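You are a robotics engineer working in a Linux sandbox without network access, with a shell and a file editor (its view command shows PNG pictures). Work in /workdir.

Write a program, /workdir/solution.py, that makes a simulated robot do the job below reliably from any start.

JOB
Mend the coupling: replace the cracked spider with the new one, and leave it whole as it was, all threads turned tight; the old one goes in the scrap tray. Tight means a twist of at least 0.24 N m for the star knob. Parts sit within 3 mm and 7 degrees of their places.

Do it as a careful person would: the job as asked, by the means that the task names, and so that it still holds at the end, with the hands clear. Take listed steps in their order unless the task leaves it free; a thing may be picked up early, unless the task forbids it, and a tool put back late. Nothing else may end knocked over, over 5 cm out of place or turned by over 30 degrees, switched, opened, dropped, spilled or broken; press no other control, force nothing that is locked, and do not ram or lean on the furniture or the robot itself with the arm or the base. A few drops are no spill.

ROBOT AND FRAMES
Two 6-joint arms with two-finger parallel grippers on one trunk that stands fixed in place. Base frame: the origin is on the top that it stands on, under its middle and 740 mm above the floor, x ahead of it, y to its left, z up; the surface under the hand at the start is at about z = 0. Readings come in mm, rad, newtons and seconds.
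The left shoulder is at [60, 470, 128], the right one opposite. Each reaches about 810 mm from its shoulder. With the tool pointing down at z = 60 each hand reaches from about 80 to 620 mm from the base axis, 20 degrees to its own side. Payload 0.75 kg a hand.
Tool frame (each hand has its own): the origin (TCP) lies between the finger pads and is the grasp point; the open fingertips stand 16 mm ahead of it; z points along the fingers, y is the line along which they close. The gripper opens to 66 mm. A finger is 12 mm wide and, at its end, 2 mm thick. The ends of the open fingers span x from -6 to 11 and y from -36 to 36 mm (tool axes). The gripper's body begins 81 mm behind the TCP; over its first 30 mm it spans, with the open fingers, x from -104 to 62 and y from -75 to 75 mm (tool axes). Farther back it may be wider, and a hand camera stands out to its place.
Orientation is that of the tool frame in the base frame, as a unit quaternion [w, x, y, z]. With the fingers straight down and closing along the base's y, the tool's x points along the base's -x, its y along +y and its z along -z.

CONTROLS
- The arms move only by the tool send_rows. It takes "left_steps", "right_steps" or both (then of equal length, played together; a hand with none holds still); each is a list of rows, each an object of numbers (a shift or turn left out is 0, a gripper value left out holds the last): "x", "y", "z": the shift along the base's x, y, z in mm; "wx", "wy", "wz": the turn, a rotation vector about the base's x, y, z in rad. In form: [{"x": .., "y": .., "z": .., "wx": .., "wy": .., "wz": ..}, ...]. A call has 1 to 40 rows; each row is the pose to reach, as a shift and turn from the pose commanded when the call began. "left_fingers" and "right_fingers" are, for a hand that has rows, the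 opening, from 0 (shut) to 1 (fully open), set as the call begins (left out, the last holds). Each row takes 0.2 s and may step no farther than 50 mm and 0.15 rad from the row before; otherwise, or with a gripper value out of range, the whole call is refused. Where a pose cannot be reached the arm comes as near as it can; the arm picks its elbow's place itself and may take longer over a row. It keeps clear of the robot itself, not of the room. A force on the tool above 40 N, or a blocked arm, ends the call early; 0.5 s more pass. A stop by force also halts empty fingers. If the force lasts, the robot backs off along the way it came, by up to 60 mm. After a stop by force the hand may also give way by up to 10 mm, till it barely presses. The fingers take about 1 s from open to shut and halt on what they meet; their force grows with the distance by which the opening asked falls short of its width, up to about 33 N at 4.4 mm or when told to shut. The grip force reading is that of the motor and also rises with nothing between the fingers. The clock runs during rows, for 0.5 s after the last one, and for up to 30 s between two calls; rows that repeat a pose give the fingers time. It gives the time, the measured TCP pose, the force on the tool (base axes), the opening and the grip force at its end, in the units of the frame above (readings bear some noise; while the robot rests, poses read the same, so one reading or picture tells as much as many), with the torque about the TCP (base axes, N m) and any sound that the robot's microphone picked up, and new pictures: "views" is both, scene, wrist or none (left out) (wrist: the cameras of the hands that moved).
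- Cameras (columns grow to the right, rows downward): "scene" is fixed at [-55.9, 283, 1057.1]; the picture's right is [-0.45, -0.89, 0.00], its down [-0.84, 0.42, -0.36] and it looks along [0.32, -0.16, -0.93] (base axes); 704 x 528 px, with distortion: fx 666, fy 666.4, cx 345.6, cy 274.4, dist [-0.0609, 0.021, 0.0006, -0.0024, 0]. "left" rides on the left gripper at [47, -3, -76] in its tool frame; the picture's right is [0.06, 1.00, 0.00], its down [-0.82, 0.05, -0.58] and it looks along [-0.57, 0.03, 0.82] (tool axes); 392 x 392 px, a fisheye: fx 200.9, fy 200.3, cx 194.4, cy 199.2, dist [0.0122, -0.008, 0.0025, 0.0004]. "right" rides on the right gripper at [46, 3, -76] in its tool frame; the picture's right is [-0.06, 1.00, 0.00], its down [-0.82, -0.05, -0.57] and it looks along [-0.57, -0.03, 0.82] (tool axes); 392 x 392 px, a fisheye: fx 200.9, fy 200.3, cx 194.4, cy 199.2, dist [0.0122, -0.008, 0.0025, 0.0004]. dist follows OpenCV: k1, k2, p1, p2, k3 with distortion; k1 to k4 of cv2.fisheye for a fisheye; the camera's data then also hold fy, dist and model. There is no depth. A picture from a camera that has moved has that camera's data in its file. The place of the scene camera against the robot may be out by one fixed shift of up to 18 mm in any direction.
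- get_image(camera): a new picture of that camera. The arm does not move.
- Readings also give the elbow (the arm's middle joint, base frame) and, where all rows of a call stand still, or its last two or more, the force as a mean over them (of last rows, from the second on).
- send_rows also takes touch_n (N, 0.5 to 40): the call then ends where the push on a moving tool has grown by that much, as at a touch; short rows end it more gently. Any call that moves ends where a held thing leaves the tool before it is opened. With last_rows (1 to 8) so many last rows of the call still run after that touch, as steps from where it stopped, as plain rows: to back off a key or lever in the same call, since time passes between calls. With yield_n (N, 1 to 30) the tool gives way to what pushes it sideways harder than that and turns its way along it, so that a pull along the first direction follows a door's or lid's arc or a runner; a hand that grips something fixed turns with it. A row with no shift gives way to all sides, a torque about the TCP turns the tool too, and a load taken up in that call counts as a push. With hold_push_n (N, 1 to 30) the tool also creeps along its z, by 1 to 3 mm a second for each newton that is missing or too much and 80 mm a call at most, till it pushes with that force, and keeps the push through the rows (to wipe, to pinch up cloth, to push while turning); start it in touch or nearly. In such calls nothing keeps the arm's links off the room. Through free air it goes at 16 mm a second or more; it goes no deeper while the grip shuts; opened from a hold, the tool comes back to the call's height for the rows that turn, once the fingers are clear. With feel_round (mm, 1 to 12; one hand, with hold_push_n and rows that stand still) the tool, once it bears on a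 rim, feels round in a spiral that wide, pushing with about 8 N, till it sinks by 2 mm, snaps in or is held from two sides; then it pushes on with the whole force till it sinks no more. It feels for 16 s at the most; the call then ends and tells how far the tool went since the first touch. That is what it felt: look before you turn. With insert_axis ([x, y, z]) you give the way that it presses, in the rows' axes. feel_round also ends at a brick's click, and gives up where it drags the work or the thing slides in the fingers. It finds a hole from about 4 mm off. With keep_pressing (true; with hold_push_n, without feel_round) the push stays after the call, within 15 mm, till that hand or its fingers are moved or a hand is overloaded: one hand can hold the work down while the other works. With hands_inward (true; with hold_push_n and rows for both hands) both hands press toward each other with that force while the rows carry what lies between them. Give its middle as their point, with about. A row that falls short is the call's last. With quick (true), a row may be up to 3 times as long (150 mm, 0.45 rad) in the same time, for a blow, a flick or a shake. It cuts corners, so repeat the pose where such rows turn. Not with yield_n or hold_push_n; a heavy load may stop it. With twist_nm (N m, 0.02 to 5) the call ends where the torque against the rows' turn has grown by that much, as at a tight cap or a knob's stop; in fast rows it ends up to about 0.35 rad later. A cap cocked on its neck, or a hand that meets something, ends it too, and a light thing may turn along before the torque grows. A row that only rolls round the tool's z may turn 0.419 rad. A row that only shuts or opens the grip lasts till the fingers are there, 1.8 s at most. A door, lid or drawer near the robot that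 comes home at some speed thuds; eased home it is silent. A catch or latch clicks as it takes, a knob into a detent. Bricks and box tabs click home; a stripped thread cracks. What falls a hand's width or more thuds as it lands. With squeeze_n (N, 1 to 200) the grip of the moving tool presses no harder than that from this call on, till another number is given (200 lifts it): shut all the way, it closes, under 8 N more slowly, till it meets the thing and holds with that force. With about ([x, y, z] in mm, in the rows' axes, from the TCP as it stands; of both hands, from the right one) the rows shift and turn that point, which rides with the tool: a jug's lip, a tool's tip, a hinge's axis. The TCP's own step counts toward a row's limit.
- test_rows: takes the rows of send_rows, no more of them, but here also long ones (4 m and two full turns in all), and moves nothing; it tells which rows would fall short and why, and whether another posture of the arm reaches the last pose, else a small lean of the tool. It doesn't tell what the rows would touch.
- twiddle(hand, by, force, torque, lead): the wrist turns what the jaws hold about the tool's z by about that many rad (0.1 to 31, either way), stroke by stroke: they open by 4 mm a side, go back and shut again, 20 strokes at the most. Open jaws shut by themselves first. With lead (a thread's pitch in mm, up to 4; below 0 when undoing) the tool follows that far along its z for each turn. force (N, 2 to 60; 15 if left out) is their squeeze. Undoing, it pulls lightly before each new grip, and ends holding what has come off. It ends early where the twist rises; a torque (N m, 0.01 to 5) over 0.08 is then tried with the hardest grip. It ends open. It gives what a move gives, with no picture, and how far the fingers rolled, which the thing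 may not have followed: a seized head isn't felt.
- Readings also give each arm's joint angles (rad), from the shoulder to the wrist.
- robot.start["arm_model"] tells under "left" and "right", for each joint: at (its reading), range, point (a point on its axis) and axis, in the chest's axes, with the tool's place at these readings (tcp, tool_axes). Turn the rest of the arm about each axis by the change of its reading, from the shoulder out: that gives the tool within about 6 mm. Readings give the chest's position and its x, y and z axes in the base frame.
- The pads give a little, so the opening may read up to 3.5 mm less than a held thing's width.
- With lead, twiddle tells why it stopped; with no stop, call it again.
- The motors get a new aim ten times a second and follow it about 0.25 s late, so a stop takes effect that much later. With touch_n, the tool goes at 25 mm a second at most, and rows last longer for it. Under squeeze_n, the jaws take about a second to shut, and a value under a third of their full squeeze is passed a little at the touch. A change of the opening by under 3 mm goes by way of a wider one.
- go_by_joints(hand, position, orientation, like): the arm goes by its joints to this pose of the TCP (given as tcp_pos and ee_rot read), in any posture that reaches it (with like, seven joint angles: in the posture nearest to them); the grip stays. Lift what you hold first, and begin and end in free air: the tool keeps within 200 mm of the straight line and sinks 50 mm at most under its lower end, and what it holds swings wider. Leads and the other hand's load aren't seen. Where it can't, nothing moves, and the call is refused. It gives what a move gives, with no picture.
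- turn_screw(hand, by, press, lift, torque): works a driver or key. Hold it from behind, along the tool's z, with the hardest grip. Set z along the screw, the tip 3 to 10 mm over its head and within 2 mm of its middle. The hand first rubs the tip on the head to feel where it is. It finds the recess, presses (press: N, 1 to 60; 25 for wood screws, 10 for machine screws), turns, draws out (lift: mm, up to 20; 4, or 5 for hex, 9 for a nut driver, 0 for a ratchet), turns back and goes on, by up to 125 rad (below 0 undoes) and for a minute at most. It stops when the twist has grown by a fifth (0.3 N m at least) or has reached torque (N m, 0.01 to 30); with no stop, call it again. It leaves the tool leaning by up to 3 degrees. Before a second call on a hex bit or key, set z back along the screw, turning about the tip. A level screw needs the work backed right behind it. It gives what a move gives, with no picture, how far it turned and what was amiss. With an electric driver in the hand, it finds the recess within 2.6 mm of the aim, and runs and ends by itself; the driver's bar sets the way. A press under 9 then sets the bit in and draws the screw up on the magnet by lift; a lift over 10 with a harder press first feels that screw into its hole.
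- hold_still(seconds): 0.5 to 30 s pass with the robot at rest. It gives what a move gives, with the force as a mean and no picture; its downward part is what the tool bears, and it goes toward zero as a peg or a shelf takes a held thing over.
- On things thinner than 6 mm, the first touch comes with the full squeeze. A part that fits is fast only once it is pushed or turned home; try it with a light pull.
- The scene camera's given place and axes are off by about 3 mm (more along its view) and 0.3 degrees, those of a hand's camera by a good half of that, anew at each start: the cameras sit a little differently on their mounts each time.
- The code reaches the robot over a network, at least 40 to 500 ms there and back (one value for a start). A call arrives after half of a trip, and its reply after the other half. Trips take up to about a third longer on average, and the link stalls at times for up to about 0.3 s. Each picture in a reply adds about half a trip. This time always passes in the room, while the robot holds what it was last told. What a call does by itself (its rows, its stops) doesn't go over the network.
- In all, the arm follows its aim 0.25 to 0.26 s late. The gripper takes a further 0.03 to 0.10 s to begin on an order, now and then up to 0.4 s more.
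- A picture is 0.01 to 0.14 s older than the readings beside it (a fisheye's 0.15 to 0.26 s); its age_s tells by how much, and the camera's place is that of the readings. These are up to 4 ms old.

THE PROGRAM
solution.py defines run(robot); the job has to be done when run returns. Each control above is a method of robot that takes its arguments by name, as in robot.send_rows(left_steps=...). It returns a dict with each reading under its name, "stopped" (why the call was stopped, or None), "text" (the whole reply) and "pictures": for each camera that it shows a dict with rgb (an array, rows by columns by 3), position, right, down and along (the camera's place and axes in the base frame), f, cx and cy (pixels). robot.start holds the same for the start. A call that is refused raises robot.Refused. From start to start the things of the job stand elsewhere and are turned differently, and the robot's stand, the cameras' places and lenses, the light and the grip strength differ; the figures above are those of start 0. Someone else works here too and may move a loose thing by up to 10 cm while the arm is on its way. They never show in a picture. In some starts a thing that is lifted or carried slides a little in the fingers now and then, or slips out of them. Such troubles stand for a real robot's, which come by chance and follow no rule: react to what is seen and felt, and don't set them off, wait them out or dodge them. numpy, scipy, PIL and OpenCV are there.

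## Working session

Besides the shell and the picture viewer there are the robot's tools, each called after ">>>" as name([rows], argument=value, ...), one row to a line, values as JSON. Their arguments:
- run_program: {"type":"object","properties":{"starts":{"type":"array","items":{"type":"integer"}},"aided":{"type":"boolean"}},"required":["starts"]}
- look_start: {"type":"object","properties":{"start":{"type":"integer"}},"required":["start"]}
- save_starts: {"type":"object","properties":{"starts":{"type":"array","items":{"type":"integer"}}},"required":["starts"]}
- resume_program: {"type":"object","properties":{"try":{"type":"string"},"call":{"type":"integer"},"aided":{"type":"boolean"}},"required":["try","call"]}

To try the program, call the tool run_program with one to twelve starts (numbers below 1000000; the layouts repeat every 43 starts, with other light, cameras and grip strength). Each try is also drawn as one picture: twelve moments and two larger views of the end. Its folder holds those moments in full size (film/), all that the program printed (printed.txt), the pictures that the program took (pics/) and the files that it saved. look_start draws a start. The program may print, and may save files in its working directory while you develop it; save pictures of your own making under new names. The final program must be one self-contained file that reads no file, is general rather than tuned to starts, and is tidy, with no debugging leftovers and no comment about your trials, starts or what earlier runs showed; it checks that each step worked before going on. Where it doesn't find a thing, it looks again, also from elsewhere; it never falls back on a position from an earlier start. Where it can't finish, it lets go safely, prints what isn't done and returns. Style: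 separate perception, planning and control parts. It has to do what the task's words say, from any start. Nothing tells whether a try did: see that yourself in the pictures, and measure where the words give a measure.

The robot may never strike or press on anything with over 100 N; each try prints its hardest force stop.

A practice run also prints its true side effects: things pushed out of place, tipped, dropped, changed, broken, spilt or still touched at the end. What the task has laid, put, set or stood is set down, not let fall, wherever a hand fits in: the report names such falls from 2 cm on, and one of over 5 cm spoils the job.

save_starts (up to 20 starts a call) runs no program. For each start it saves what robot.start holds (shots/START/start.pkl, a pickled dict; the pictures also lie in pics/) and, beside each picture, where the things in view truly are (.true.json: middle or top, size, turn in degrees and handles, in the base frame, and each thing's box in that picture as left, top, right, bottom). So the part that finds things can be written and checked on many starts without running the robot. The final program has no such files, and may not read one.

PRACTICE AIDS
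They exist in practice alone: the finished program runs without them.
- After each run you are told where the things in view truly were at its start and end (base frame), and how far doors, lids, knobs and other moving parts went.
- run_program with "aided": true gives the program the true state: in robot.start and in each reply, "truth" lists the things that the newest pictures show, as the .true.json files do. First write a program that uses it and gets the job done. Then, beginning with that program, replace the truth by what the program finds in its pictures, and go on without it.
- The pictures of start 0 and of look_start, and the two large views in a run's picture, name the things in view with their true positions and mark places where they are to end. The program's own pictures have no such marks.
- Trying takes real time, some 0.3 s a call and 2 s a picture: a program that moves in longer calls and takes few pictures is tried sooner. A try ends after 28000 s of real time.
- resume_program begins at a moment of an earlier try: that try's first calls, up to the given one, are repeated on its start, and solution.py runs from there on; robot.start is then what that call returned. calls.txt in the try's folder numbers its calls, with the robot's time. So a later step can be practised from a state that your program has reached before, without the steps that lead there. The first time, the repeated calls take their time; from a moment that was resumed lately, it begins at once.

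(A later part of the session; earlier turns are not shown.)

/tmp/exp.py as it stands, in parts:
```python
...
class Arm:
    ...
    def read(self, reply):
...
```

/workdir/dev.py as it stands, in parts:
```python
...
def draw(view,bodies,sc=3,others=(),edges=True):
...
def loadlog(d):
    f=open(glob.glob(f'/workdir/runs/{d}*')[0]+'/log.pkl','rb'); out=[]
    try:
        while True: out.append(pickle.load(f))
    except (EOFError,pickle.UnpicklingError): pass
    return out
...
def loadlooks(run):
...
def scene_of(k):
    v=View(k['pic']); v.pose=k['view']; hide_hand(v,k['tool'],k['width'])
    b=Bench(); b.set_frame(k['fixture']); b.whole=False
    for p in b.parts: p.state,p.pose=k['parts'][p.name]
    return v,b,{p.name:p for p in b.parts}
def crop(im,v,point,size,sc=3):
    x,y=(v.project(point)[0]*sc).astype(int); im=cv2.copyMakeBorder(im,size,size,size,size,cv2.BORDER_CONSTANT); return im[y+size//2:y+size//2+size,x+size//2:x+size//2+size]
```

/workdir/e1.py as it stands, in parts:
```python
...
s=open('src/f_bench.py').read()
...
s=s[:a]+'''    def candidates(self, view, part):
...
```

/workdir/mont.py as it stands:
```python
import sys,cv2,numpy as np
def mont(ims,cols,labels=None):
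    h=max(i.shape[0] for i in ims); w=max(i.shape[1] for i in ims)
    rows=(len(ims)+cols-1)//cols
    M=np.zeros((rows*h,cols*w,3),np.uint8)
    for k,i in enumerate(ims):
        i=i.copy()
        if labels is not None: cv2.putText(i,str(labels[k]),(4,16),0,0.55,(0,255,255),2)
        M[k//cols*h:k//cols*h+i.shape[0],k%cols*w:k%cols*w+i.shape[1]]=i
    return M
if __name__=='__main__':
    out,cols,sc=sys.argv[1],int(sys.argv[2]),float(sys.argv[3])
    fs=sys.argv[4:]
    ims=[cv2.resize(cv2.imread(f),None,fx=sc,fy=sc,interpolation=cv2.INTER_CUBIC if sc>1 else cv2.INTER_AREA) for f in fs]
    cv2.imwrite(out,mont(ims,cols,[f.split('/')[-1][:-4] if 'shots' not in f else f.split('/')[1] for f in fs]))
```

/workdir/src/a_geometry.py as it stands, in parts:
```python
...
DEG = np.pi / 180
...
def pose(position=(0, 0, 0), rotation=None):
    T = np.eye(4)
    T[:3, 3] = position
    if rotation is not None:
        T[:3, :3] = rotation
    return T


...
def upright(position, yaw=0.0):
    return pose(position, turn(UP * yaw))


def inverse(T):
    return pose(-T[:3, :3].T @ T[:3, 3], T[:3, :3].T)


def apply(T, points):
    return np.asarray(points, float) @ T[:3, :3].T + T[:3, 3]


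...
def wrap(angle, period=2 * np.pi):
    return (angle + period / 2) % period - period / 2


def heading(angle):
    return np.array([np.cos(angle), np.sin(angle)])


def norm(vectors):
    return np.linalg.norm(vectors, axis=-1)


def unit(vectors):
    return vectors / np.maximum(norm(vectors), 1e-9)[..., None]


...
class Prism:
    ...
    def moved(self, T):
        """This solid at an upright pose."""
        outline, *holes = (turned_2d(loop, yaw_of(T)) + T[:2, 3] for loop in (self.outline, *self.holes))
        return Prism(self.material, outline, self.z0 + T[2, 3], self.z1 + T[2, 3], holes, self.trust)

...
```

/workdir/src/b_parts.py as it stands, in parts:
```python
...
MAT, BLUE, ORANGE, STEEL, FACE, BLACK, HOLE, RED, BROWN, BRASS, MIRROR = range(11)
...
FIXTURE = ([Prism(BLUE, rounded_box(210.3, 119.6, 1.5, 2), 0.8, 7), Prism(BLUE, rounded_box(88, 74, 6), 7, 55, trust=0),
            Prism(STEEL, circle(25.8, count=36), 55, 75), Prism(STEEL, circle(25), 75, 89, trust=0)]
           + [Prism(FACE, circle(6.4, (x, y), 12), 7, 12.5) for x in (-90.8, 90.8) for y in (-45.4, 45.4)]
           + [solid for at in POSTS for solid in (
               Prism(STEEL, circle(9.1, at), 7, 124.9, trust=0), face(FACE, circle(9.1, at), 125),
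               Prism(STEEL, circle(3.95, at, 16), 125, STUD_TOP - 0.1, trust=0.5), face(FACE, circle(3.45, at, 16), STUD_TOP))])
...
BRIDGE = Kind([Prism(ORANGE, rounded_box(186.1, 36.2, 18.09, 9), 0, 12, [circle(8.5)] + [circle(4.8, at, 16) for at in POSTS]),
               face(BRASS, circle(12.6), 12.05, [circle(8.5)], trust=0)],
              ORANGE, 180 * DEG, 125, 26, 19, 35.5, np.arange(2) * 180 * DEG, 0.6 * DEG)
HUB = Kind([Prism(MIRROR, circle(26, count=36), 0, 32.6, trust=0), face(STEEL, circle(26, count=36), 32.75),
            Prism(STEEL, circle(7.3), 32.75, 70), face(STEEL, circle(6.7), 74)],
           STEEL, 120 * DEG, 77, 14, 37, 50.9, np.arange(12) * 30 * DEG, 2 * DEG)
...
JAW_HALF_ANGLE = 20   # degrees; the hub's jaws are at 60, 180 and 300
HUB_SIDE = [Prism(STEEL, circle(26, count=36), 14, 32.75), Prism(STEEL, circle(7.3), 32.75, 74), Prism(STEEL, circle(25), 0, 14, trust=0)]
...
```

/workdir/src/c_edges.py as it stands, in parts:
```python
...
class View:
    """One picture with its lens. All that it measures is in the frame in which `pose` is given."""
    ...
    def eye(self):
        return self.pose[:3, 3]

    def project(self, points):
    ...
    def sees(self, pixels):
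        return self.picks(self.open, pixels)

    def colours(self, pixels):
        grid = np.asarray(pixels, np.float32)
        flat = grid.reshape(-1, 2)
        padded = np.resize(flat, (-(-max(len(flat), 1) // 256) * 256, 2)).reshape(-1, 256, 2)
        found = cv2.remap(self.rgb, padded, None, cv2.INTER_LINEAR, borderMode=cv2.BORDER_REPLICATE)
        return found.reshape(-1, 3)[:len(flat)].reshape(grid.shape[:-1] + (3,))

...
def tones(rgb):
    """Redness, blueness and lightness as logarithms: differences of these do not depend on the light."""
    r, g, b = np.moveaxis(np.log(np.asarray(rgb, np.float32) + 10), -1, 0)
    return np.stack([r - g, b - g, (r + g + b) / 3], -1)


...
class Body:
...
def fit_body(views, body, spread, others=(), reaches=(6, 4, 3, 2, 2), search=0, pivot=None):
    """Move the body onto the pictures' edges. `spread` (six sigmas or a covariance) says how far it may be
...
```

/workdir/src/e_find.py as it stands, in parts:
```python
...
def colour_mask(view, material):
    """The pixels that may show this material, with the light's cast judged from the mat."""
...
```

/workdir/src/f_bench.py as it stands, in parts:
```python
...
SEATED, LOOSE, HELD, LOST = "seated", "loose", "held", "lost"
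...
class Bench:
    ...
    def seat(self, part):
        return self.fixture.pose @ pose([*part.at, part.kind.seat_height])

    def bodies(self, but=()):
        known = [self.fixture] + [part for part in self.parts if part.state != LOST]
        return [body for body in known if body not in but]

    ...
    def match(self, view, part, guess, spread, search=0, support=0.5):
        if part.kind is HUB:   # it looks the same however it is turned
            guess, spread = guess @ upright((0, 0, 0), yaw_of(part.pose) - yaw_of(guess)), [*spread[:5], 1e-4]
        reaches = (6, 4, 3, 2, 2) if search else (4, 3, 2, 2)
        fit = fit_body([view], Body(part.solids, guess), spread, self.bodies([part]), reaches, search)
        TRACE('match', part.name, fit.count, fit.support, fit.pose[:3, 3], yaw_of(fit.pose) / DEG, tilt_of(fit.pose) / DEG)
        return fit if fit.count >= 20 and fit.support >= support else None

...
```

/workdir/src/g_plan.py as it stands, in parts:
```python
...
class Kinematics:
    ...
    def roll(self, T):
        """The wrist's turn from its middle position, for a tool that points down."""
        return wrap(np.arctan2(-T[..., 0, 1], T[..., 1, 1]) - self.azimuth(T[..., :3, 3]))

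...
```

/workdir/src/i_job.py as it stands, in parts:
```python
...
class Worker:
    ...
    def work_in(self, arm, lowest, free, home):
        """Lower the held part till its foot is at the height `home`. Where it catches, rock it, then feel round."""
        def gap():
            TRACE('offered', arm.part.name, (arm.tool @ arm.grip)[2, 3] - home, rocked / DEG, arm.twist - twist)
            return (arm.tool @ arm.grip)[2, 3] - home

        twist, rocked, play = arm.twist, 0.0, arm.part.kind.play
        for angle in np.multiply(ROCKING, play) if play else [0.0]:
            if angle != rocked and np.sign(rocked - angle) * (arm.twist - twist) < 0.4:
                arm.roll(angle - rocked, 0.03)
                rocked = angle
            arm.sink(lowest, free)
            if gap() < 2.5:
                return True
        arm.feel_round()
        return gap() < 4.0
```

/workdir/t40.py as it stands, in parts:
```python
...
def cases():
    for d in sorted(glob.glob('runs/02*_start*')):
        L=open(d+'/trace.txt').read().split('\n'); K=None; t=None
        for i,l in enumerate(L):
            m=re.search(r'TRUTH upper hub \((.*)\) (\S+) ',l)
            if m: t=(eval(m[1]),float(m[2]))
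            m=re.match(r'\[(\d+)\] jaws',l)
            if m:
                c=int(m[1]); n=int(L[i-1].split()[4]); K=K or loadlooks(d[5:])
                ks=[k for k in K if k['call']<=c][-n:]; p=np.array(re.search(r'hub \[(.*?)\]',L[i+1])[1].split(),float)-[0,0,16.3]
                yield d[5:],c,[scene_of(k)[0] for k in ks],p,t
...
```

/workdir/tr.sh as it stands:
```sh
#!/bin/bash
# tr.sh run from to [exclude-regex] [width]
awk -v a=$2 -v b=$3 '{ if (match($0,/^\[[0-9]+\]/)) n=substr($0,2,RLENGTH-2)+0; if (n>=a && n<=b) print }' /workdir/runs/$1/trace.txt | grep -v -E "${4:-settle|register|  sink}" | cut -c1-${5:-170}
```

View /workdir/v/p.png

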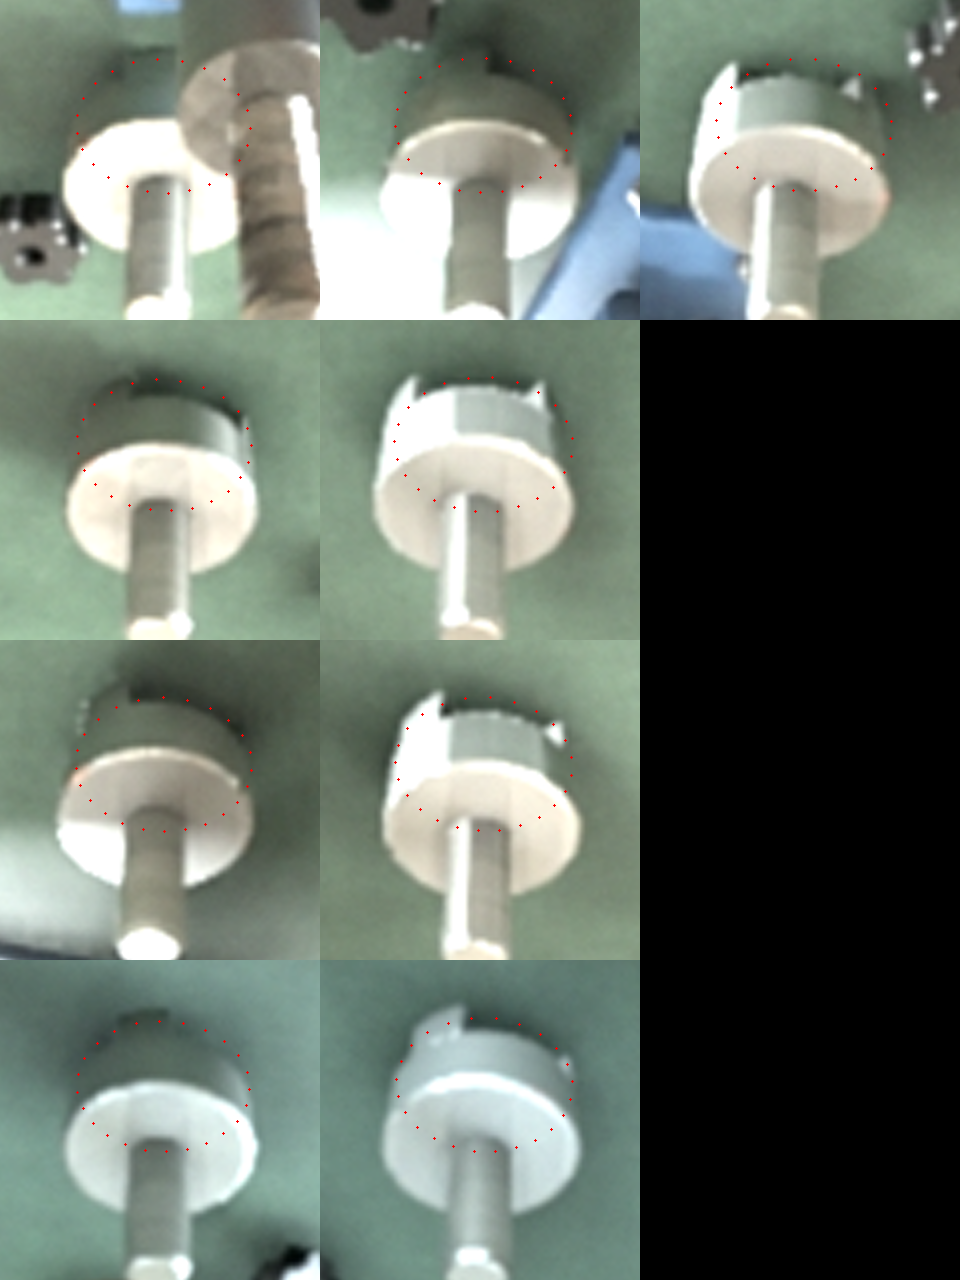

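```bash
cd /workdir; cat > t41.py <<'E'
from dev import *
import dev
dev.TRACE=lambda *a:None
C=pickle.load(open('jaws.pkl','rb'))
def mk(d): v=View.__new__(View); v.__dict__=d; return v
outward = heading(np.arange(360) * DEG).T
def prof(view,p,zs,r=25.7):
    pixels = view.project(p + np.vstack([np.c_[r * outward, np.full(360, z)] for z in zs]))
    return tones(view.colours(pixels))[:, 2].reshape(-1, 360).mean(0), view.sees(pixels).reshape(-1, 360).all(0)
def jt(VP,zs,ref,lo,region=0):
    edges=np.zeros(360)
    for view,p in VP:
        light,ok=prof(view,p,zs)
        if ref: light=light-prof(view,p,ref)[0]
        facing=np.clip(outward @ unit(view.eye[:2] - p[:2]) - lo, 0, 0.3)*ok
        edges+=ndimage.gaussian_filter1d(light, 2, order=1, mode="wrap") * facing
    score = (np.roll(edges, JAW_HALF_ANGLE) - np.roll(edges, -JAW_HALF_ANGLE)).reshape(3, 120).sum(0)
    return score.argmax()-60, np.roll(score, -score.argmax())[12:-12].max()/score.max()
cases=[]
for r,c,V,p,t in C:
    V=[mk(v) for v in V]
    P=[fit_body([v],Body(HUB.solids,upright(p)),[3,3,1,.5*DEG,.5*DEG,1e-4],(),(4,3,2,2),search=5).pose[:3,3] for v in V]
    cases.append((V,p,P,t[1]))
for name,own,zs,ref,lo in (('old',0,(3,5,7,9),(),.5),('own',1,(3,5,7,9),(),.5),('own ref',1,(3,5,7,9),(18,21,24),.5),('own hi',1,(5,7,9,11),(),.5),('own hi ref',1,(5,7,9,11),(18,21,24),.5),('own .3',1,(5,7,9,11),(),.3),('own hi ref.3',1,(5,7,9,11),(18,21,24),.3),('hi2',1,(7,9,11,12),(19,21,24),.4)):
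    R=[jt([(v,q if own else p) for v,q in zip(V,P)],zs,ref,lo) for V,p,P,t in cases]
    print(f'{name:12}',' '.join(f'{int(wrap(a-c[3],120)):+3d}/{int(10*b)}' for (a,b),c in zip(R,cases)))
E
python3 t41.py
```

```text
old           +4/1  +1/3  +2/1  +0/1  -2/1  -1/2  +0/1  +1/2  -2/2  +0/0  -2/1 -47/8 +12/8  +3/1  +3/1  +0/1  +1/1
own           -1/1  +1/3  +1/1  -1/1  -1/1  +0/1  +0/1  +1/2  -1/3  +0/0  -1/1  +3/4  +4/3  +2/1  +2/1  +2/1  +2/1
own ref       -1/2  +1/2  +1/1  -1/1  -1/2  +1/1  +0/1  +1/1  +0/2  +0/1  -1/1  +4/3  +4/2  +2/2  +2/1  +2/2  +2/1
own hi        -1/1  +1/2  +1/1  -1/1  -1/1  +1/1  +0/1  +1/2  +0/3  +0/1  -1/1  +3/3  +5/3  +2/1  +2/1  +1/1  +1/1
own hi ref    -1/2  +1/2  +1/1  -1/1  -1/3  +1/2  +0/1  +1/1  +1/3  +0/1  -1/1  +3/3  +5/2  +2/3  +2/1  +1/2  +1/1
own .3        -1/1  +2/3  +1/1  -1/1  -1/1  +0/2  +0/1  +1/1  -1/2  +0/1  -1/1  +4/3  +4/4  +2/3  +2/1  +1/1  +2/1
own hi ref.3  -1/2  +2/2  +1/1  -1/1  -1/2  +0/2  +0/1  +1/1  +0/2  +0/2  -1/1  +4/3  +4/2  +3/4  +2/2  +2/2  +2/1
hi2           -1/2  +2/2  +1/2  +0/1  -1/2  +1/2  +0/2  +1/1  +1/2  +0/1  -1/1  +4/4  +5/2  +2/5  +2/2  +1/1  +1/1
```

```bash
cd /workdir; ./tr.sh 021_start3 299 425 "settle|route|register|sink|match|at grip|lifted|clasp" 130 | awk '!/TRUTH/ {if (t) print t; t=""; print} /TRUTH/ {t=$0}' | head -80
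```

```text
[299] HUNT upper hub
[307] identify upper hub 2 [0, 20, 9] 22 22
[307] lies upper hub [ 127.99 -124.14   21.69] 97.1 -134.77 rest 105.0
[309] identify bridge 1 [79, -12] 79 0
[309] lies bridge [  88.74 -197.18    5.56] 0.73 90.44 rest 0.0
[309] fetch upper hub [4.78, 3.1, 4.78, 3.1]
[309] hold right -134.77 12.0 0.21
[327]    TRUTH upper hub (113.0, -135.0, 46.0) -43.0 90 [10.0, 82.0]
[327] grip upper hub 34 53 0.66 [23.06  0.15 10.21] [-56.24  -0.14] -1.77 50.8
[327] spot upper hub 90 3.64 [ 199.69 -272.24] 52.0 60.27
[328]    TRUTH upper hub (175.0, -241.0, 70.0) -149.0 89 [34.0, 107.0]
[329] grip upper hub 31 43 0.54 [24.23 -0.88  9.43] [-56.39   2.47] -2.06 50.8
[337]    TRUTH upper hub (177.0, -238.0, 26.0) -152.0 90 [-11.0, 63.0]
[338] HUNT upper hub
[347] identify upper hub 2 [0, -2, -34] 10 10
[347] lies upper hub [ 191.   -250.33   26.3 ] 92.07 118.23 rest 90.0
[347] fetch upper hub [7.25, 0.27, 7.25, 0.27]
[347] hold right 118.23 0.0 0.0
[367]    TRUTH upper hub (177.0, -238.0, 48.0) -152.0 90 [12.0, 85.0]
[367] grip upper hub 47 51 0.73 [23.42  0.11  4.81] [-57.28   0.12] -0.39 51.0
[367] spot upper hub 90 3.02 [ 199.69 -286.24] 52.0 61.98
[368]    TRUTH upper hub (175.0, -252.0, 73.0) -150.0 88 [35.0, 110.0]
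[369] grip upper hub 48 48 0.71 [23.38  0.16  4.77] [-57.28   0.1 ] -0.4 51.0
[376]    TRUTH upper hub (173.0, -254.0, 26.0) -152.0 90 [-11.0, 62.0]
[377] HUNT upper hub
[386] identify upper hub 2 [0, 5, -40] 7 7
[386] lies upper hub [ 187.65 -265.66   26.2 ] 92.33 119.48 rest 105.0
[386] fetch upper hub [inf, 0.22, inf, 0.22]
[386] hold right 119.48 0.0 0.0
[402]    TRUTH upper hub (174.0, -253.0, 47.0) -151.0 90 [10.0, 83.0]
[403] grip upper hub 14 52 0.75 [23.58  0.16  4.57] [-57.28  -0.24] 2.19 51.2
[403] spot upper hub 90 2.82 [ 199.69 -286.24] 52.0 62.32
[405]    TRUTH upper hub (173.0, -256.0, 69.0) -151.0 88 [31.0, 107.0]
[405] grip upper hub 44 40 0.64 [23.52  0.23  4.49] [-57.28  -0.26] 2.18 51.2
[412]    TRUTH upper hub (173.0, -252.0, 26.0) -151.0 90 [-11.0, 63.0]
[413] HUNT upper hub
[422] identify upper hub 2 [0, -5, -24] 1 1
[422] lies upper hub [ 185.4  -262.66   27.34] 79.48 120.24 rest 75.0
[422] fetch upper hub [inf, 0.77, inf, 0.77]
[422] hold right -59.76 0.0 0.0
```

```bash
cd /workdir; cat > t42.py <<'E'
from dev import *
import dev
dev.TRACE=lambda *a:None
ims=[]
for run,c,n in (('021_start3',347,2),('021_start3',422,2),('021_start10',364,3),('021_start11',406,2)):
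    K=loadlooks(run); ks=[k for k in K if k['call']<=c][-n:]; nx=[k for k in K if k['call']>c][0]
    st,T=nx['parts']['upper hub']
    for k in ks:
        v,b,P=scene_of(k); body=Body(HUB_SIDE,T)
        f=fit_body([v],body,[1.5]*3+[DEG]*3,b.bodies([P['upper hub']]),(3,2,2)); body.pose=f.pose; print(run,c,f.count,round(f.support,2))
        ims.append(crop(draw(v,[body],3,b.bodies([P['upper hub']])),v,apply(T,[0,0,30]),330,3))
cv2.imwrite('v/p.png',np.vstack([np.hstack(ims[i:i+3]) for i in range(0,9,3)]))
E
python3 t42.py; ./tr.sh 021_start10 314 371 "settle|route|register|sink|match|at grip|lifted|clasp" 130 | awk '!/TRUTH/ {if (t) print t; t=""; print} /TRUTH/ {t=$0}' | head -40
```

```text
021_start3 347 23 0.4
021_start3 347 39 0.75
021_start3 422 30 0.5
021_start3 422 28 0.52
021_start10 364 3 0.21
021_start10 364 7 0.32
021_start10 364 14 0.93
021_start11 406 29 0.48
021_start11 406 44 0.86
[314]    TRUTH upper hub (388.0, -139.0, 97.0) -143.0 1 [60.0, 135.0]
[314] EVENT DROP upper hub [ 382.36 -135.75   61.2 ]
[315]    TRUTH upper hub (387.0, -137.0, 37.0) -144.0 0 [0.0, 74.0]
[317] MISHAP injected drop
[319] HUNT upper hub
[327]    TRUTH upper hub (461.0, -185.0, 37.0) -149.0 0 [0.0, 74.0]
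[330] identify upper hub 3 [-55, -71, -64] -25 -25
[338] identify upper hub 3 [0, 0, 0] -6 -6
[342] identify upper hub 4 [-80, -72, -72] -58 -58
[344] identify upper hub 3 [0, 0, 0] -6 -6
[358] identify upper hub 2 [0, -22, -24] -7 -7
[364] identify upper hub 2 [0, -24, -28] 4 4
[364] lies upper hub [262.55  20.78  13.9 ] 32.96 -134.14 rest 30.0
[371] identify bridge 3 [253, 109] 253 58
[371] lies bridge [ 319.51 -100.54    4.86] 0.96 -89.52 rest 0.0
[371] fetch upper hub [inf, inf, inf, inf]
[371] FAILED neither hand can get at the upper hub
```

View /workdir/v/p.png

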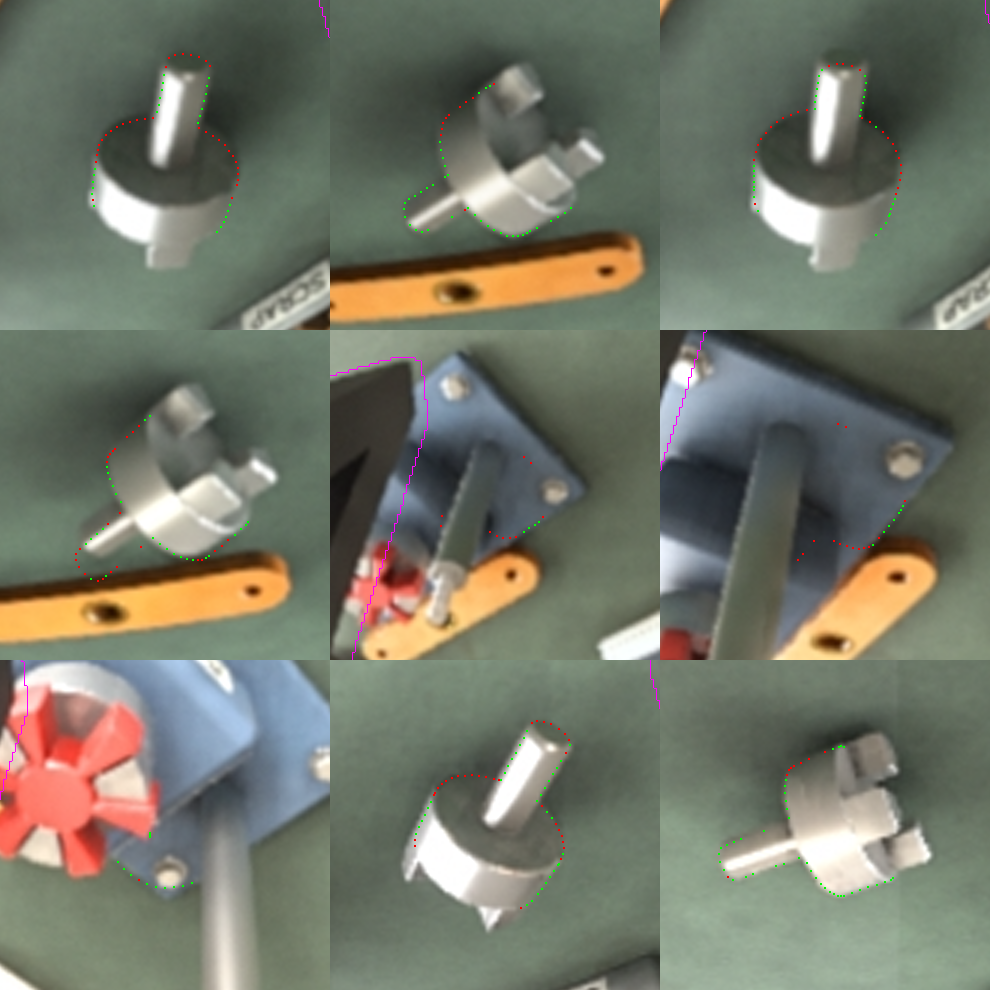

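```bash
cd /workdir; cat > tq.sh <<'E'
#!/bin/bash
# compact trace: only the last TRUTH line before each other line
./tr.sh $1 $2 $3 "${4:-settle|route|register|sink|at grip|lifted|clasp}" ${5:-130} | awk '!/TRUTH/ {if (t) print t; t=""; print} /TRUTH/ {t=$0}'
E
chmod +x tq.sh; ./tq.sh 021_start6 355 400 | head -40; echo; ./tq.sh 021_start13 518 546 "route|register|match|at grip|lifted|clasp" | head -60
```

```text
[357] match upper hub 62 0.79 [199.2  -46.8   77.47] -90.07 0.63
[357] seated upper hub [0.11 0.63 0.47]
[357] STEP fit the bridge 192.5 732.8
[357] fetch bridge [inf, inf, 3.15]
[357] hold right 54.39 35.0 -0.57
[359] match bridge 137 0.72 [ 335.24 -140.68    0.54] 54.25 0.35
[362] match bridge 227 0.93 [ 329.31 -149.15    0.16] 54.27 0.37
[362] MISHAP the bridge has been moved
[364] HUNT bridge
[375] identify bridge 3 [0, 0] 0 0
[383] identify bridge 3 [74, -14] 74 0
[383] lies bridge [ 341.39 -131.07    6.5 ] 0.44 54.49 rest 0.0
[383] fetch bridge [inf, inf, 3.78]
[383] hold right 54.49 35.0 -0.57
[385] match bridge 124 0.66 [ 341.25 -132.16    0.65] 54.28 0.5
[385] match bridge 185 0.97 [ 328.92 -149.46    0.44] 54.24 0.29
[385] MISHAP the bridge has been moved
[387] HUNT bridge
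[398] identify bridge 3 [227, 30] 227 0
[398] lies bridge [ 329.29 -148.64    6.6 ] 0.62 54.45 rest 0.0
[398] fetch bridge [7.71, inf, 1.41]
[398] hold right 54.45 35.0 -0.57
[400] match bridge 196 0.97 [ 328.45 -149.79    0.67] 54.35 0.66

[522]    TRUTH star knob (244.0, -24.0, 178.0) 98.0 5 [165.0, 190.0]
[522] grip right star knob 56 51 0.76 [-1.01  0.17 24.67] [-0.8  -0.06] 60.34 30.3
[523]    TRUTH star knob (243.0, -23.0, 166.0) 98.0 4 [154.0, 178.0]
[523] settle [-1.08 -0.54 -0.22] [-0.08 -0.03 -0.14] [-2.68 -4.77 -7.27  5.49  3.76 -2.32] [0.8 2.3 2.8]
[524]    TRUTH star knob (243.0, -23.0, 164.0) 98.0 4 [152.0, 176.0]
[524] settle [-0.27 -0.24  1.99] [ 0.11  0.15 -0.15] [-1.76 -6.12 -4.77  5.04  3.06 -0.29] [2.2 4.4 6.3]
[525]    TRUTH star knob (242.0, -25.0, 164.0) 98.0 4 [152.0, 176.0]
[525] settle [0.83 0.76 1.99] [ 0.33 -0.15 -0.15] [-2.05 -6.66 -5.88  5.98  4.47  0.24] [2.5 4.6 5. ]
[526]    TRUTH star knob (243.0, -24.0, 166.0) 98.0 4 [154.0, 178.0]
[526] settle [0.03 0.46 0.17] [ 0.15  0.04 -0.  ] [-2.33 -6.88 -7.53  5.94  4.47  0.74] [-3.6 -7.  -3.2]
[527]    TRUTH star knob (243.0, -24.0, 168.0) 98.0 4 [156.0, 180.0]
[527] settle [-1.17  0.46 -1.83] [-0.26 -0.21  0.  ] [-2.44 -6.85 -7.75  6.44  4.03  0.64] [-0.5 -1.9  1.1]
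[528]    TRUTH star knob (242.0, -24.0, 167.0) 98.0 4 [155.0, 179.0]
[528] settle [ 0.43 -0.25 -0.74] [ 0.07  0.26 -0.15] [-1.03 -6.27 -6.86  4.91  3.36  2.  ] [2.  2.1 4. ]
[529] grip right star knob 58 59 0.78 [-1.08  0.18 24.65] [-0.77 -0.04] 60.33 30.7
[529] over seat [ 0.46 -0.19 -0.45] [ 0.02  0.09 -0.18]
[530]    TRUTH star knob (242.0, -24.0, 164.0) 98.0 4 [152.0, 176.0]
[530]   sink [247.52 -24.89 177.46] [-0.66 -0.02  0.83] [1.9 4.7 6.5]
[531]    TRUTH star knob (242.0, -24.0, 164.0) 98.0 3 [152.0, 176.0]
[531]   sink [247.52 -24.89 177.37] [-0.66 -0.02  3.73] [ 2.9  7.1 14.1]
[532]    TRUTH star knob (242.0, -23.0, 164.0) 98.0 3 [152.0, 175.0]
[532]   sink [247.51 -24.69 177.27] [-0.67  0.18  6.63] [ 3.7  6.8 15.1]
[532] offered right star knob 8.11 0.0 -0.02
[533]    TRUTH star knob (242.0, -22.0, 164.0) 97.0 3 [152.0, 175.0]
[533] offered right star knob 8.0 0.0 0.03
[535]    TRUTH star knob (243.0, -21.0, 164.0) 98.0 5 [151.0, 176.0]
[535] spot right star knob 0 3.1 [ 118. -182.] 103.15 11.77
[538]    TRUTH star knob (116.0, -183.0, 50.0) -29.0 2 [39.0, 61.0]
[538] grip right star knob 61 67 0.82 [-0.93  0.19 24.76] [-0.83 -0.01] 60.25 30.6
[539]    TRUTH star knob (117.0, -181.0, 15.0) -29.0 2 [4.0, 26.0]
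[539] settle [-0.07  1.3   2.36] [ 0.58  0.23 -0.19] [0. 0. 0. 0. 0. 0.] [0.9 0.8 3.7]
[540]    TRUTH star knob (117.0, -180.0, 13.0) -29.0 2 [2.0, 24.0]
[540]   sink [ 118.25 -183.4    27.05] [ 0.06 -0.12 -1.69] [0.4 0.5 3.8]
[541]    TRUTH star knob (117.0, -180.0, 11.0) -29.0 3 [-1.0, 22.0]
[541]   sink [ 117.84 -183.53   24.84] [-0.35 -0.24 -0.9 ] [0.2 2.3 7.7]
[542]    TRUTH star knob (117.0, -180.0, 11.0) -29.0 2 [-1.0, 22.0]
[542]   sink [ 117.84 -183.23   24.73] [-0.35  0.06  1.99] [-1.1 -2.6 20.1]
[544]    TRUTH star knob (117.0, -179.0, 11.0) -29.0 0 [0.0, 21.0]
[546] MISHAP the right star knob did not go home
```

```bash
cd /workdir; ./tq.sh 021_start13 478 522 "route|settle|sink|lifted|clasp" 150 | head -60; echo; ./tq.sh 021_start13 640 675 "route|settle|sink|lifted|clasp" 150 | head -50
```

```text
[481]    TRUTH star knob (246.0, 125.0, 165.0) 148.0 1 [154.0, 176.0]
[482] register 116 0.95 1.27 [ 0.12 -0.04  0.21  0.11  0.02  0.09]
[482] grip left star knob 66 67 0.86 [-1.29  0.34 22.52] [-1.37 -0.14] 60.86 30.6
[482] over seat [-0.04  0.19  0.81] [-0.32  0.03  0.07]
[486]    TRUTH star knob (245.0, 125.0, 155.0) 148.0 0 [144.0, 166.0]
[487] offered left star knob 0.14 0.0 -0.01
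[489]    TRUTH star knob (245.0, 125.0, 154.0) -161.0 0 [143.0, 164.0]
[489] stroke 143.43 [248.55 122.3  165.94] -0.01 [ 0.   0.9 -4.5] -2.74
[491] STEP screw the right star knob tight 1015.9 596.0
[491] fetch right star knob [0.01, 1.6, 0.01]
[491] hold right 60.67 0.0 0.0
[494] register 91 0.75 1.92 [ 0.64 -0.53  0.51 -0.13  0.07  0.37]
[494] match right star knob 71 0.76 [ 132.41 -167.37    1.7 ] 0.85 0.41
[498] register 74 0.7 1.77 [ 0.83  0.83 -0.36  0.07  0.15 -0.16]
[498] match right star knob 84 0.76 [ 132.81 -167.08    0.51] 0.35 0.54
[502] register 72 0.79 1.7 [ 0.52  0.72 -0.49  0.03  0.15 -0.24]
[502] match right star knob 93 0.74 [ 133.04 -166.69   -0.4 ] 0.22 0.34
[502] at grip [ 0.5   0.07 -0.79] [-0.05  0.13 -0.2 ]
[505]    TRUTH star knob (132.0, -163.0, 34.0) -60.0 1 [23.0, 44.0]
[505] register 47 0.73 1.57 [ 0.56  0.67 -0.25 -0.02  0.11  0.01]
[505] grip right star knob 35 69 0.93 [-1.08 -0.03 24.58] [-0.75 -0.01] 60.32 30.6
[507]    TRUTH star knob (243.0, -26.0, 183.0) 97.0 1 [172.0, 194.0]
[507] register 94 0.84 1.97 [ 0.1  -0.22 -0.49 -0.02 -0.03 -0.09]
[507] grip right star knob 49 55 0.66 [-0.94  0.06 24.66] [-0.82 -0.04] 60.32 30.3
[513]    TRUTH star knob (242.0, -24.0, 164.0) 97.0 1 [154.0, 175.0]
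[514] register 91 0.85 1.57 [-0.11 -0.18 -0.68  0.05  0.   -0.11]
[514] grip right star knob 51 54 0.69 [-0.89  0.13 24.72] [-0.85 -0.06] 60.32 30.3
[514] over seat [ 0.15 -0.01  1.29] [ 0.27 -0.4   0.19]
[516]    TRUTH star knob (243.0, -23.0, 163.0) 97.0 0 [153.0, 174.0]
[516] offered right star knob 8.61 0.0 0.02
[517]    TRUTH star knob (242.0, -22.0, 164.0) 98.0 3 [152.0, 175.0]
[517] offered right star knob 7.81 0.0 0.0
[522]    TRUTH star knob (244.0, -24.0, 178.0) 98.0 5 [165.0, 190.0]
[522] register 90 0.85 1.49 [-0.18  0.2  -0.31 -0.06 -0.03 -0.06]
[522] grip right star knob 56 51 0.76 [-1.01  0.17 24.67] [-0.8  -0.06] 60.34 30.3

[640] register 28 0.85 1.82 [ 0.41 -0.27  0.23  0.    0.01 -0.09]
[640] match right star knob 73 0.73 [ 117.55 -179.18   -1.19] 29.46 0.41
[645] register 19 0.9 1.86 [ 0.11 -0.02  0.43  0.03 -0.03 -0.02]
[645] match right star knob 84 0.72 [ 117.42 -179.39   -1.31] 29.87 0.23
[649] register 19 0.76 1.89 [-0.06 -0.24  0.01  0.05 -0.06  0.  ]
[649] match right star knob 101 0.78 [ 117.46 -179.25   -0.94] 29.49 0.5
[649] at grip [ 0.27 -0.5   1.04] [ 0.17  0.38 -0.44]
[652]    TRUTH star knob (117.0, -176.0, 34.0) -30.0 1 [23.0, 44.0]
[652] register 13 0.87 1.85 [ 0.02  0.04  0.12  0.04 -0.01 -0.02]
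[652] grip right star knob 59 66 0.89 [-0.22 -0.23 23.45] [-0.97 -0.03] 0.69 30.6
[653]    TRUTH star knob (241.0, -24.0, 183.0) 157.0 1 [173.0, 194.0]
[654] register 91 0.81 1.38 [-0.06  0.21 -0.11 -0.07 -0.   -0.08]
[654] grip right star knob 51 64 0.85 [ 0.07 -0.13 23.5 ] [-2.82  0.34] 0.75 30.6
[660]    TRUTH star knob (243.0, -24.0, 168.0) 157.0 2 [157.0, 179.0]
[661] register 80 0.85 1.3 [-0.09 -0.09 -0.22  0.04 -0.   -0.07]
[661] grip right star knob 63 64 0.84 [ 0.06 -0.14 23.5 ] [-2.83  0.36] 0.74 30.6
[661] over seat [-0.55  0.37 -1.34] [-0.13 -0.05 -0.25]
[666]    TRUTH star knob (242.0, -24.0, 166.0) 157.0 2 [155.0, 177.0]
[666] register 82 0.85 1.27 [-0.1  -0.17 -0.34  0.05 -0.01 -0.08]
[666] grip right star knob 65 67 0.87 [ 0.07 -0.14 23.5 ] [-2.84  0.38] 0.73 30.6
[666] over seat [0.26 0.18 0.8 ] [ 0.1  -0.05 -0.23]
[668]    TRUTH star knob (242.0, -24.0, 163.0) 157.0 2 [152.0, 175.0]
[668] offered right star knob 7.19 0.0 0.03
[669] EVENT send_rows 1443.7 [228.1, 440.7, 283.2] [245.2, -26.2, 168.6] the right tool went since the first touch: [2.4, -1.2, -8.3] | stopped in row
[669]    TRUTH star knob (245.0, -25.0, 155.0) 158.0 0 [144.0, 166.0]
[669] offered right star knob -1.06 0.0 -0.02
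[671]    TRUTH star knob (245.0, -25.0, 154.0) -153.0 0 [143.0, 164.0]
[671] stroke 143.42 [250.   -26.53 165.76] 0.02 [-0.5 -2.8 -1.5] 2.82
[673] STEP move the hands clear 1024.2 1452.9
[675] CPU 43.98
```

```bash
cd /workdir; cat > t43.py <<'E'
from dev import *
import dev,re,multiprocessing as mp
dev.TRACE=lambda *a:None
def one(run):
    cv2.setNumThreads(1); out=[]
    L=open(f'runs/{run}/trace.txt').read().split('\n'); K={k['call']:k for k in loadlooks(run)}; start=loadlog(run+'/')[0] if 0 else None
    T0=pickle.load(open(f'runs/{run}/log.pkl','rb'))['truth']; c0=[t['centre'] for t in T0 if t['name']=='bearing bridge'][0]
    last={}
    for l in L:
        m=re.match(r'\[(\d+)\] over seat',l)
        if m and K[int(m[1])]['held'] and 'knob' in K[int(m[1])]['held']: last.setdefault(K[int(m[1])]['held'],int(m[1]))
    for name,c in last.items():
        k=K[c]; v,b,P=scene_of(k); knob=P[name]; seat=b.seat(knob)[:3,3]
        stud=np.array(c0[:2])+[0,75 if 'left' in name else -75]
        tr=[t for t in k['truth'] if t['name']=='star knob' and 'centre' in t and norm(np.array(t['centre'][:2])-stud)<15]
        if not tr: continue
        true=np.array(tr[0]['centre'][:2])-stud; est=(k['tool']@k['grip'])[:3,3]
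        knob.pose=k['tool']@k['grip']
        others=[p for p in b.parts if p.state!=LOST and p is not b.bridge]
        solids=FIXTURE+[s.moved(upright([0,0,125])) for s in BRIDGE.solids]
        f=fit_body([v],Body(solids,b.fixture.pose),[2,2,2,.5*DEG,.5*DEG,.5*DEG],others,(4,3,2,2),pivot=k['tool'][:3,3])
        est2=apply(b.fixture.pose@inverse(f.pose),knob.middle)
        out.append((run,name[:5],true-(knob.middle-seat)[:2],true-(est2-seat)[:2],f.count))
    return out
if __name__=='__main__':
    with mp.Pool(2) as p: R=sum(p.map(one,[d[5:] for d in sorted(glob.glob('runs/019_*')+glob.glob('runs/021_*')+glob.glob('runs/017_*'))]),[])
    A=np.array([r[2] for r in R]); B=np.array([r[3] for r in R])
    print(len(R),'old',A.mean(0),A.std(0),np.sort(norm(A))[-8:]); print('new',B.mean(0),B.std(0),np.sort(norm(B))[-8:])
    for r in R:
        if norm(r[2])>1.9 or norm(r[3])>1.9: print(*r)
E
python3 t43.py
```

```text
58 old [ 0.55 -0.11] [0.89 0.78] [1.83 1.9  1.93 2.07 2.11 2.14 2.32 2.96]
new [-0.24 -0.54] [0.6  0.91] [1.66 1.79 1.8  1.83 1.94 2.26 2.64 2.72]
017_start36 left  [ 1.09 -1.46] [-0.66 -1.83] 227
017_start39 left  [1.87 0.98] [-0.75 -0.42] 225
017_start40 left  [ 0.59 -0.88] [-0.48 -2.21] 226
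019_start10 left  [ 1.29 -1.4 ] [-0.82 -2.51] 215
019_start5 left  [ 0.12 -1.54] [-0.99 -2.53] 229
019_start9 left  [ 1.98 -0.83] [ 0.29 -1.55] 226
021_start13 right [-2.78  1.03] [-1.65 -0.13] 209
021_start20 left  [ 0.68 -1.96] [ 0.54 -1.28] 230
021_start20 right [-0.22 -1.92] [-0.85 -1.43] 254
021_start9 left  [ 2.17 -0.81] [ 0.63 -0.66] 230
```

```bash
cd /workdir; python3 - <<'E'
from dev import *
import re
n=0
for d in sorted(glob.glob('runs/017_*')+glob.glob('runs/019_*')+glob.glob('runs/02*')):
    f=open(d+'/log.pkl','rb'); pickle.load(f); i=0; t0=0
    L=open(d+'/trace.txt').read().split('\n')
    try:
        while True:
            name,k,r=pickle.load(f); i+=1
            if 'feel_round' in k:
                off=[l for l in L if l.startswith(f'[{i}] offered')]
                ex=[f'{a}:{b}' for a,b in r.items() if 'touch' in a or a=='stopped']
                print(d[5:],i,round(r['clock']-t0,1),str(ex)[:150].replace('the right tool went since the first touch','').replace('the left tool went since the first touch',''),off[0].split('offered')[1][:24] if off else '')
            t0=r.get('clock',t0)
    except (EOFError,pickle.UnpicklingError): pass
E
```

```text
017_start39 419 2.7 ['stopped:stopped in row 3 (left hand): it sank and bears again, or is held from two sides; the commanded pose is now the measured one', 'the left too  left star knob 0.93 0.0
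019_start7 302 16.9 ['stopped:None', ':[-0.5, 0.0, -0.1]']  upper hub 14.03 0.0 -0.
019_start7 322 17.0 ['stopped:None', ':[1.1, -1.2, 0.0]']  upper hub 14.02 0.0 0.0
019_start7 342 16.9 ['stopped:None', ':[-0.5, 0.5, -0.1]']  upper hub 13.9 0.0 -0.0
019_start7 366 16.9 ['stopped:None', ':[-0.3, -1.6, -0.4]']  upper hub 13.52 0.0 -0.
019_start7 386 7.6 ['stopped:stopped in row 3 (right hand): it sank and bears again, or is held from two sides; the commanded pose is now the measured one', 'the right t  upper hub 10.47 0.0 0.1
019_start7 408 16.9 ['stopped:None', ':[-0.2, 1.4, 0.4]']  upper hub 12.44 0.0 0.2
019_start7 437 16.9 ['stopped:None', ':[-0.3, 0.2, -0.1]']  upper hub 13.64 0.0 0.0
019_start7 458 17.3 ['stopped:None', ':[-0.4, -0.3, 0.0]']  upper hub 13.98 0.0 0.0
019_start7 479 17.1 ['stopped:None', ':[-0.8, -0.1, -0.1]']  upper hub 13.88 0.0 -0.
019_start7 529 16.9 ['stopped:None', ':[-0.6, -0.3, -0.1]']  upper hub 14.3 0.0 0.07
019_start7 553 16.9 ['stopped:None', ':[-1.7, 0.9, -0.1]']  upper hub 14.18 0.0 0.1
019_start7 574 17.3 ['stopped:None', ':[-0.9, 0.2, -0.1]']  upper hub 13.87 0.0 0.1
019_start7 597 16.9 ['stopped:None', ':[0.0, 0.5, -1.2]']  upper hub 12.61 0.0 -0.
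019_start7 619 16.9 ['stopped:None', ':[0.9, 0.0, -2.9]']  upper hub 11.42 0.0 0.2
019_start7 640 16.8 ['stopped:None', ':[0.0, -1.2, -0.4]']  upper hub 12.28 0.0 0.3
019_start7 660 16.8 ['stopped:None', ':[0.5, -0.3, -0.4]']  upper hub 14.06 0.0 -0.
019_start7 682 16.9 ['stopped:None', ':[-1.0, -1.6, 0.0]']  upper hub 14.24 0.0 -0.
019_start7 707 16.8 ['stopped:None', ':[-0.5, -0.3, -0.2]']  upper hub 14.1 0.0 0.12
019_start7 758 16.9 ['stopped:None', ':[-0.8, -1.1, -0.1]']  upper hub 14.53 0.0 -0.
019_start7 780 16.9 ['stopped:None', ':[-0.8, -0.2, -0.1]']  upper hub 14.33 0.0 -0.
019_start7 804 16.9 ['stopped:None', ':[0.1, 0.2, 0.0]']  upper hub 13.58 0.0 -0.
019_start7 824 16.9 ['stopped:None', ':[2.9, -0.3, -0.2]']  upper hub 13.67 0.0 0.0
019_start7 847 12.9 ['stopped:stopped in row 3 (right hand): it sank and bears again, or is held from two sides; the commanded pose is now the measured one', 'the right t  upper hub 0.47 0.0 0.09
020_start17 533 5.2 ['stopped:stopped in row 3 (right hand): it sank and bears again, or is held from two sides; the commanded pose is now the measured one', 'the right t  right star knob -1.14 0
020_start5 602 3.5 ['stopped:stopped in row 3 (left hand): it sank and bears again, or is held from two sides; the commanded pose is now the measured one', 'the left too  right star knob -1.52 0
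021_start13 517 16.9 ['stopped:None', ':[0.1, 1.1, -0.4]']  right star knob 7.81 0.
021_start13 533 16.9 ['stopped:None', ':[0.1, 1.4, -0.1]']  right star knob 8.0 0.0
021_start13 600 17.0 ['stopped:None', ':[-0.2, 0.7, -0.3]']  right star knob 7.52 0.
021_start13 612 16.9 ['stopped:None', ':[0.4, 1.6, -0.3]']  right star knob 7.31 0.
021_start13 669 7.5 ['stopped:stopped in row 3 (right hand): it sank and bears again, or is held from two sides; the commanded pose is now the measured one', 'the right t  right star knob -1.06 0
021_start16 328 17.0 ['stopped:None', ':[-2.3, 2.1, 0.0]']  upper hub 14.52 0.0 -0.
021_start16 353 16.9 ['stopped:None', ':[-3.1, 0.3, 0.0]']  upper hub 14.46 0.0 0.0
021_start16 415 16.9 ['stopped:None', ':[0.4, -0.2, -0.4]']  upper hub 14.72 0.0 0.0
021_start16 440 17.3 ['stopped:None', ':[-1.7, -2.9, -0.2]']  upper hub 14.82 0.0 0.0
021_start18 413 2.2 ['stopped:stopped in row 3 (left hand): it sank and bears again, or is held from two sides; the commanded pose is now the measured one', 'the left too  left star knob -0.38 0.
```

```bash
cd /workdir; ./tq.sh 021_start18 253 285 "route|settle|sink|lifted|clasp|register|at grip" 150 | head -30; grep -h -c "not free" runs/019_*/trace.txt runs/020_*/trace.txt | tr '\n' ' '; ./tr.sh 021_start3 545 650 "route|settle|register|match|TRUTH" 150 | head -40; cat > t44.py <<'E'
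from dev import *
K={k['call']:k for k in loadlooks('021_start18')}
ims=[]
for c in (266,271,276):
    v,b,P=scene_of(K[c]); m=colour_mask(v,MAT); im=v.rgb[...,::-1].astype(np.uint8).copy(); im2=im.copy(); im2[~m]=(0,0,255); ims.append(np.vstack([im,im2]))
cv2.imwrite('v/p.png',np.hstack(ims))
E
python3 t44.py
```

```text
[253] identify new spider 2 [173] 173 0
[253] lies new spider [342.62 149.37   5.89] 0.2 32.66 rest 0.0
[253] fetch new spider [inf, 1.73, 3.13]
[253] hold left -27.34 35.0 -0.57
[255] match new spider 143 0.97 [342.65 149.91   0.56] 33.08 0.61
[257] match new spider 142 0.97 [341.51 149.66   0.48] 32.81 0.77
[261] match new spider 136 0.93 [341.16 149.72   0.37] 33.21 0.8
[263]    TRUTH new spider (340.0, 147.0, 29.0) 33.0 0 [21.0, 37.0]
[264] grip new spider 107 105 0.88 [ 6.4   0.02 20.13] [-32.45  -0.68] -60.51 54.5
[264] spot new spider 0 2.53 [118.  70.] 45.58 -8.95
[266]    TRUTH new spider (116.0, 70.0, 49.0) -30.0 1 [41.0, 58.0]
[266] grip new spider 66 66 0.55 [ 6.44  0.01 20.15] [-32.45  -0.7 ] -60.46 54.5
[266] MISHAP the place for the new spider is not free
[268]    TRUTH new spider (118.0, 69.0, 71.0) -30.0 1 [63.0, 80.0]
[268] spot new spider 0 4.23 [132. -98.] 28.0 -7.81
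[270]    TRUTH new spider (132.0, -95.0, 54.0) -30.0 0 [45.0, 62.0]
[271] grip new spider 69 67 0.56 [ 6.46  0.   20.17] [-32.45  -0.73] -60.44 54.5
[271] MISHAP the place for the new spider is not free
[273]    TRUTH new spider (132.0, -96.0, 68.0) -30.0 1 [59.0, 76.0]
[273] spot new spider 0 10.55 [188.  98.] 16.0 -19.79
[276]    TRUTH new spider (190.0, 95.0, 56.0) -30.0 0 [47.0, 64.0]
[276] grip new spider 66 72 0.54 [ 6.5   0.07 20.17] [-32.45  -0.77] -60.49 54.5
[276] MISHAP the place for the new spider is not free
[278]    TRUTH new spider (191.0, 95.0, 71.0) -30.0 0 [63.0, 79.0]
[278] spot new spider 0 6.94 [ 34. 112.] 39.15 -26.83
[279]    TRUTH new spider (35.0, 110.0, 55.0) -60.0 0 [47.0, 64.0]
[281] grip new spider 82 77 0.67 [ 6.53  0.08 20.21] [-32.46  -0.8 ] -60.51 54.5
0 1 0 0 0 0 0 3 0 0 0 0 0 0 0 0 0 3 0 0 0 2 0 0 [545] HUNT upper hub
[554] identify upper hub 2 [0, -11, -33] 0 0
[558] identify upper hub 4 [0, -64, -40] -40 -51
[563] identify upper hub 4 [0, -72, -55] -40 -40
[570] identify upper hub 2 [0, -5, -28] -2 -2
[574] identify upper hub 4 [0, -56, -58] -48 -48
[578] identify upper hub 4 [0, -72, -50] -50 -56
[583] identify upper hub 4 [0, -60, -37] -37 -56
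[585] identify upper hub 3 [0, -38, -38] -34 -34
[590] identify upper hub 4 [0, -72, 0] -53 -53
[596] identify upper hub 4 [0, -72, -72] -58 -58
[604] identify upper hub 2 [0, -55, -54] -17 -17
[609] identify upper hub 4 [0, -72, 0] -51 -51
[615] identify upper hub 2 [0, 0, 0] -17 -17
[619] identify upper hub 4 [0, -72, -71] -48 -48
[621] identify upper hub 3 [0, -50, -41] -35 -35
[625] identify upper hub 4 [0, -72, -48] -48 -56
[629] identify upper hub 4 [0, -72, -53] -53 -58
[633] identify upper hub 4 [0, -68, -56] -50 -50
[639] identify upper hub 4 [0, -69, -62] -42 -42
[642] identify upper hub 3 [0, -31, -38] -30 -30
[644] identify upper hub 3 [0, -43, -42] -42 0
[646] identify upper hub 3 [-60, -54, 0] -43 -43
[650] FAILED Traceback (most recent call last):
  File "solution.py", line 2123, in run
    try: _run(Spy(robot))
         ~~~~^^^^^^^^^^^^
  File "solution.py", line 2084, in run
    attempt(repair, step)
    ~~~~~~~^^^^^^^^^^^^^^
  File "solution.py", line 2069, in attempt
    return step()
  File "solution.py", line 1975, in fit
    self.fetch(arm, part, yaw - yaw_of(seat) + np.arange(0, 2 * np.pi - 0.1, part.standing.symmetry))
    ~~~~~~~~~~^^^^^^^^^^^^^^^^^^^^^^^^^^^^^^^^^^^^^^^^^^^^^^^^^^^^^^^^^^^^^^^^^^^^^^^^^^^^^^^^^^^^^^^
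  File "solution.py", line 1790, in fetch
    self.hunt(part)
    ~~~~~~~~~^^^^^^
  File "solution.py", line 1643, in hunt
    self.find(part)
```

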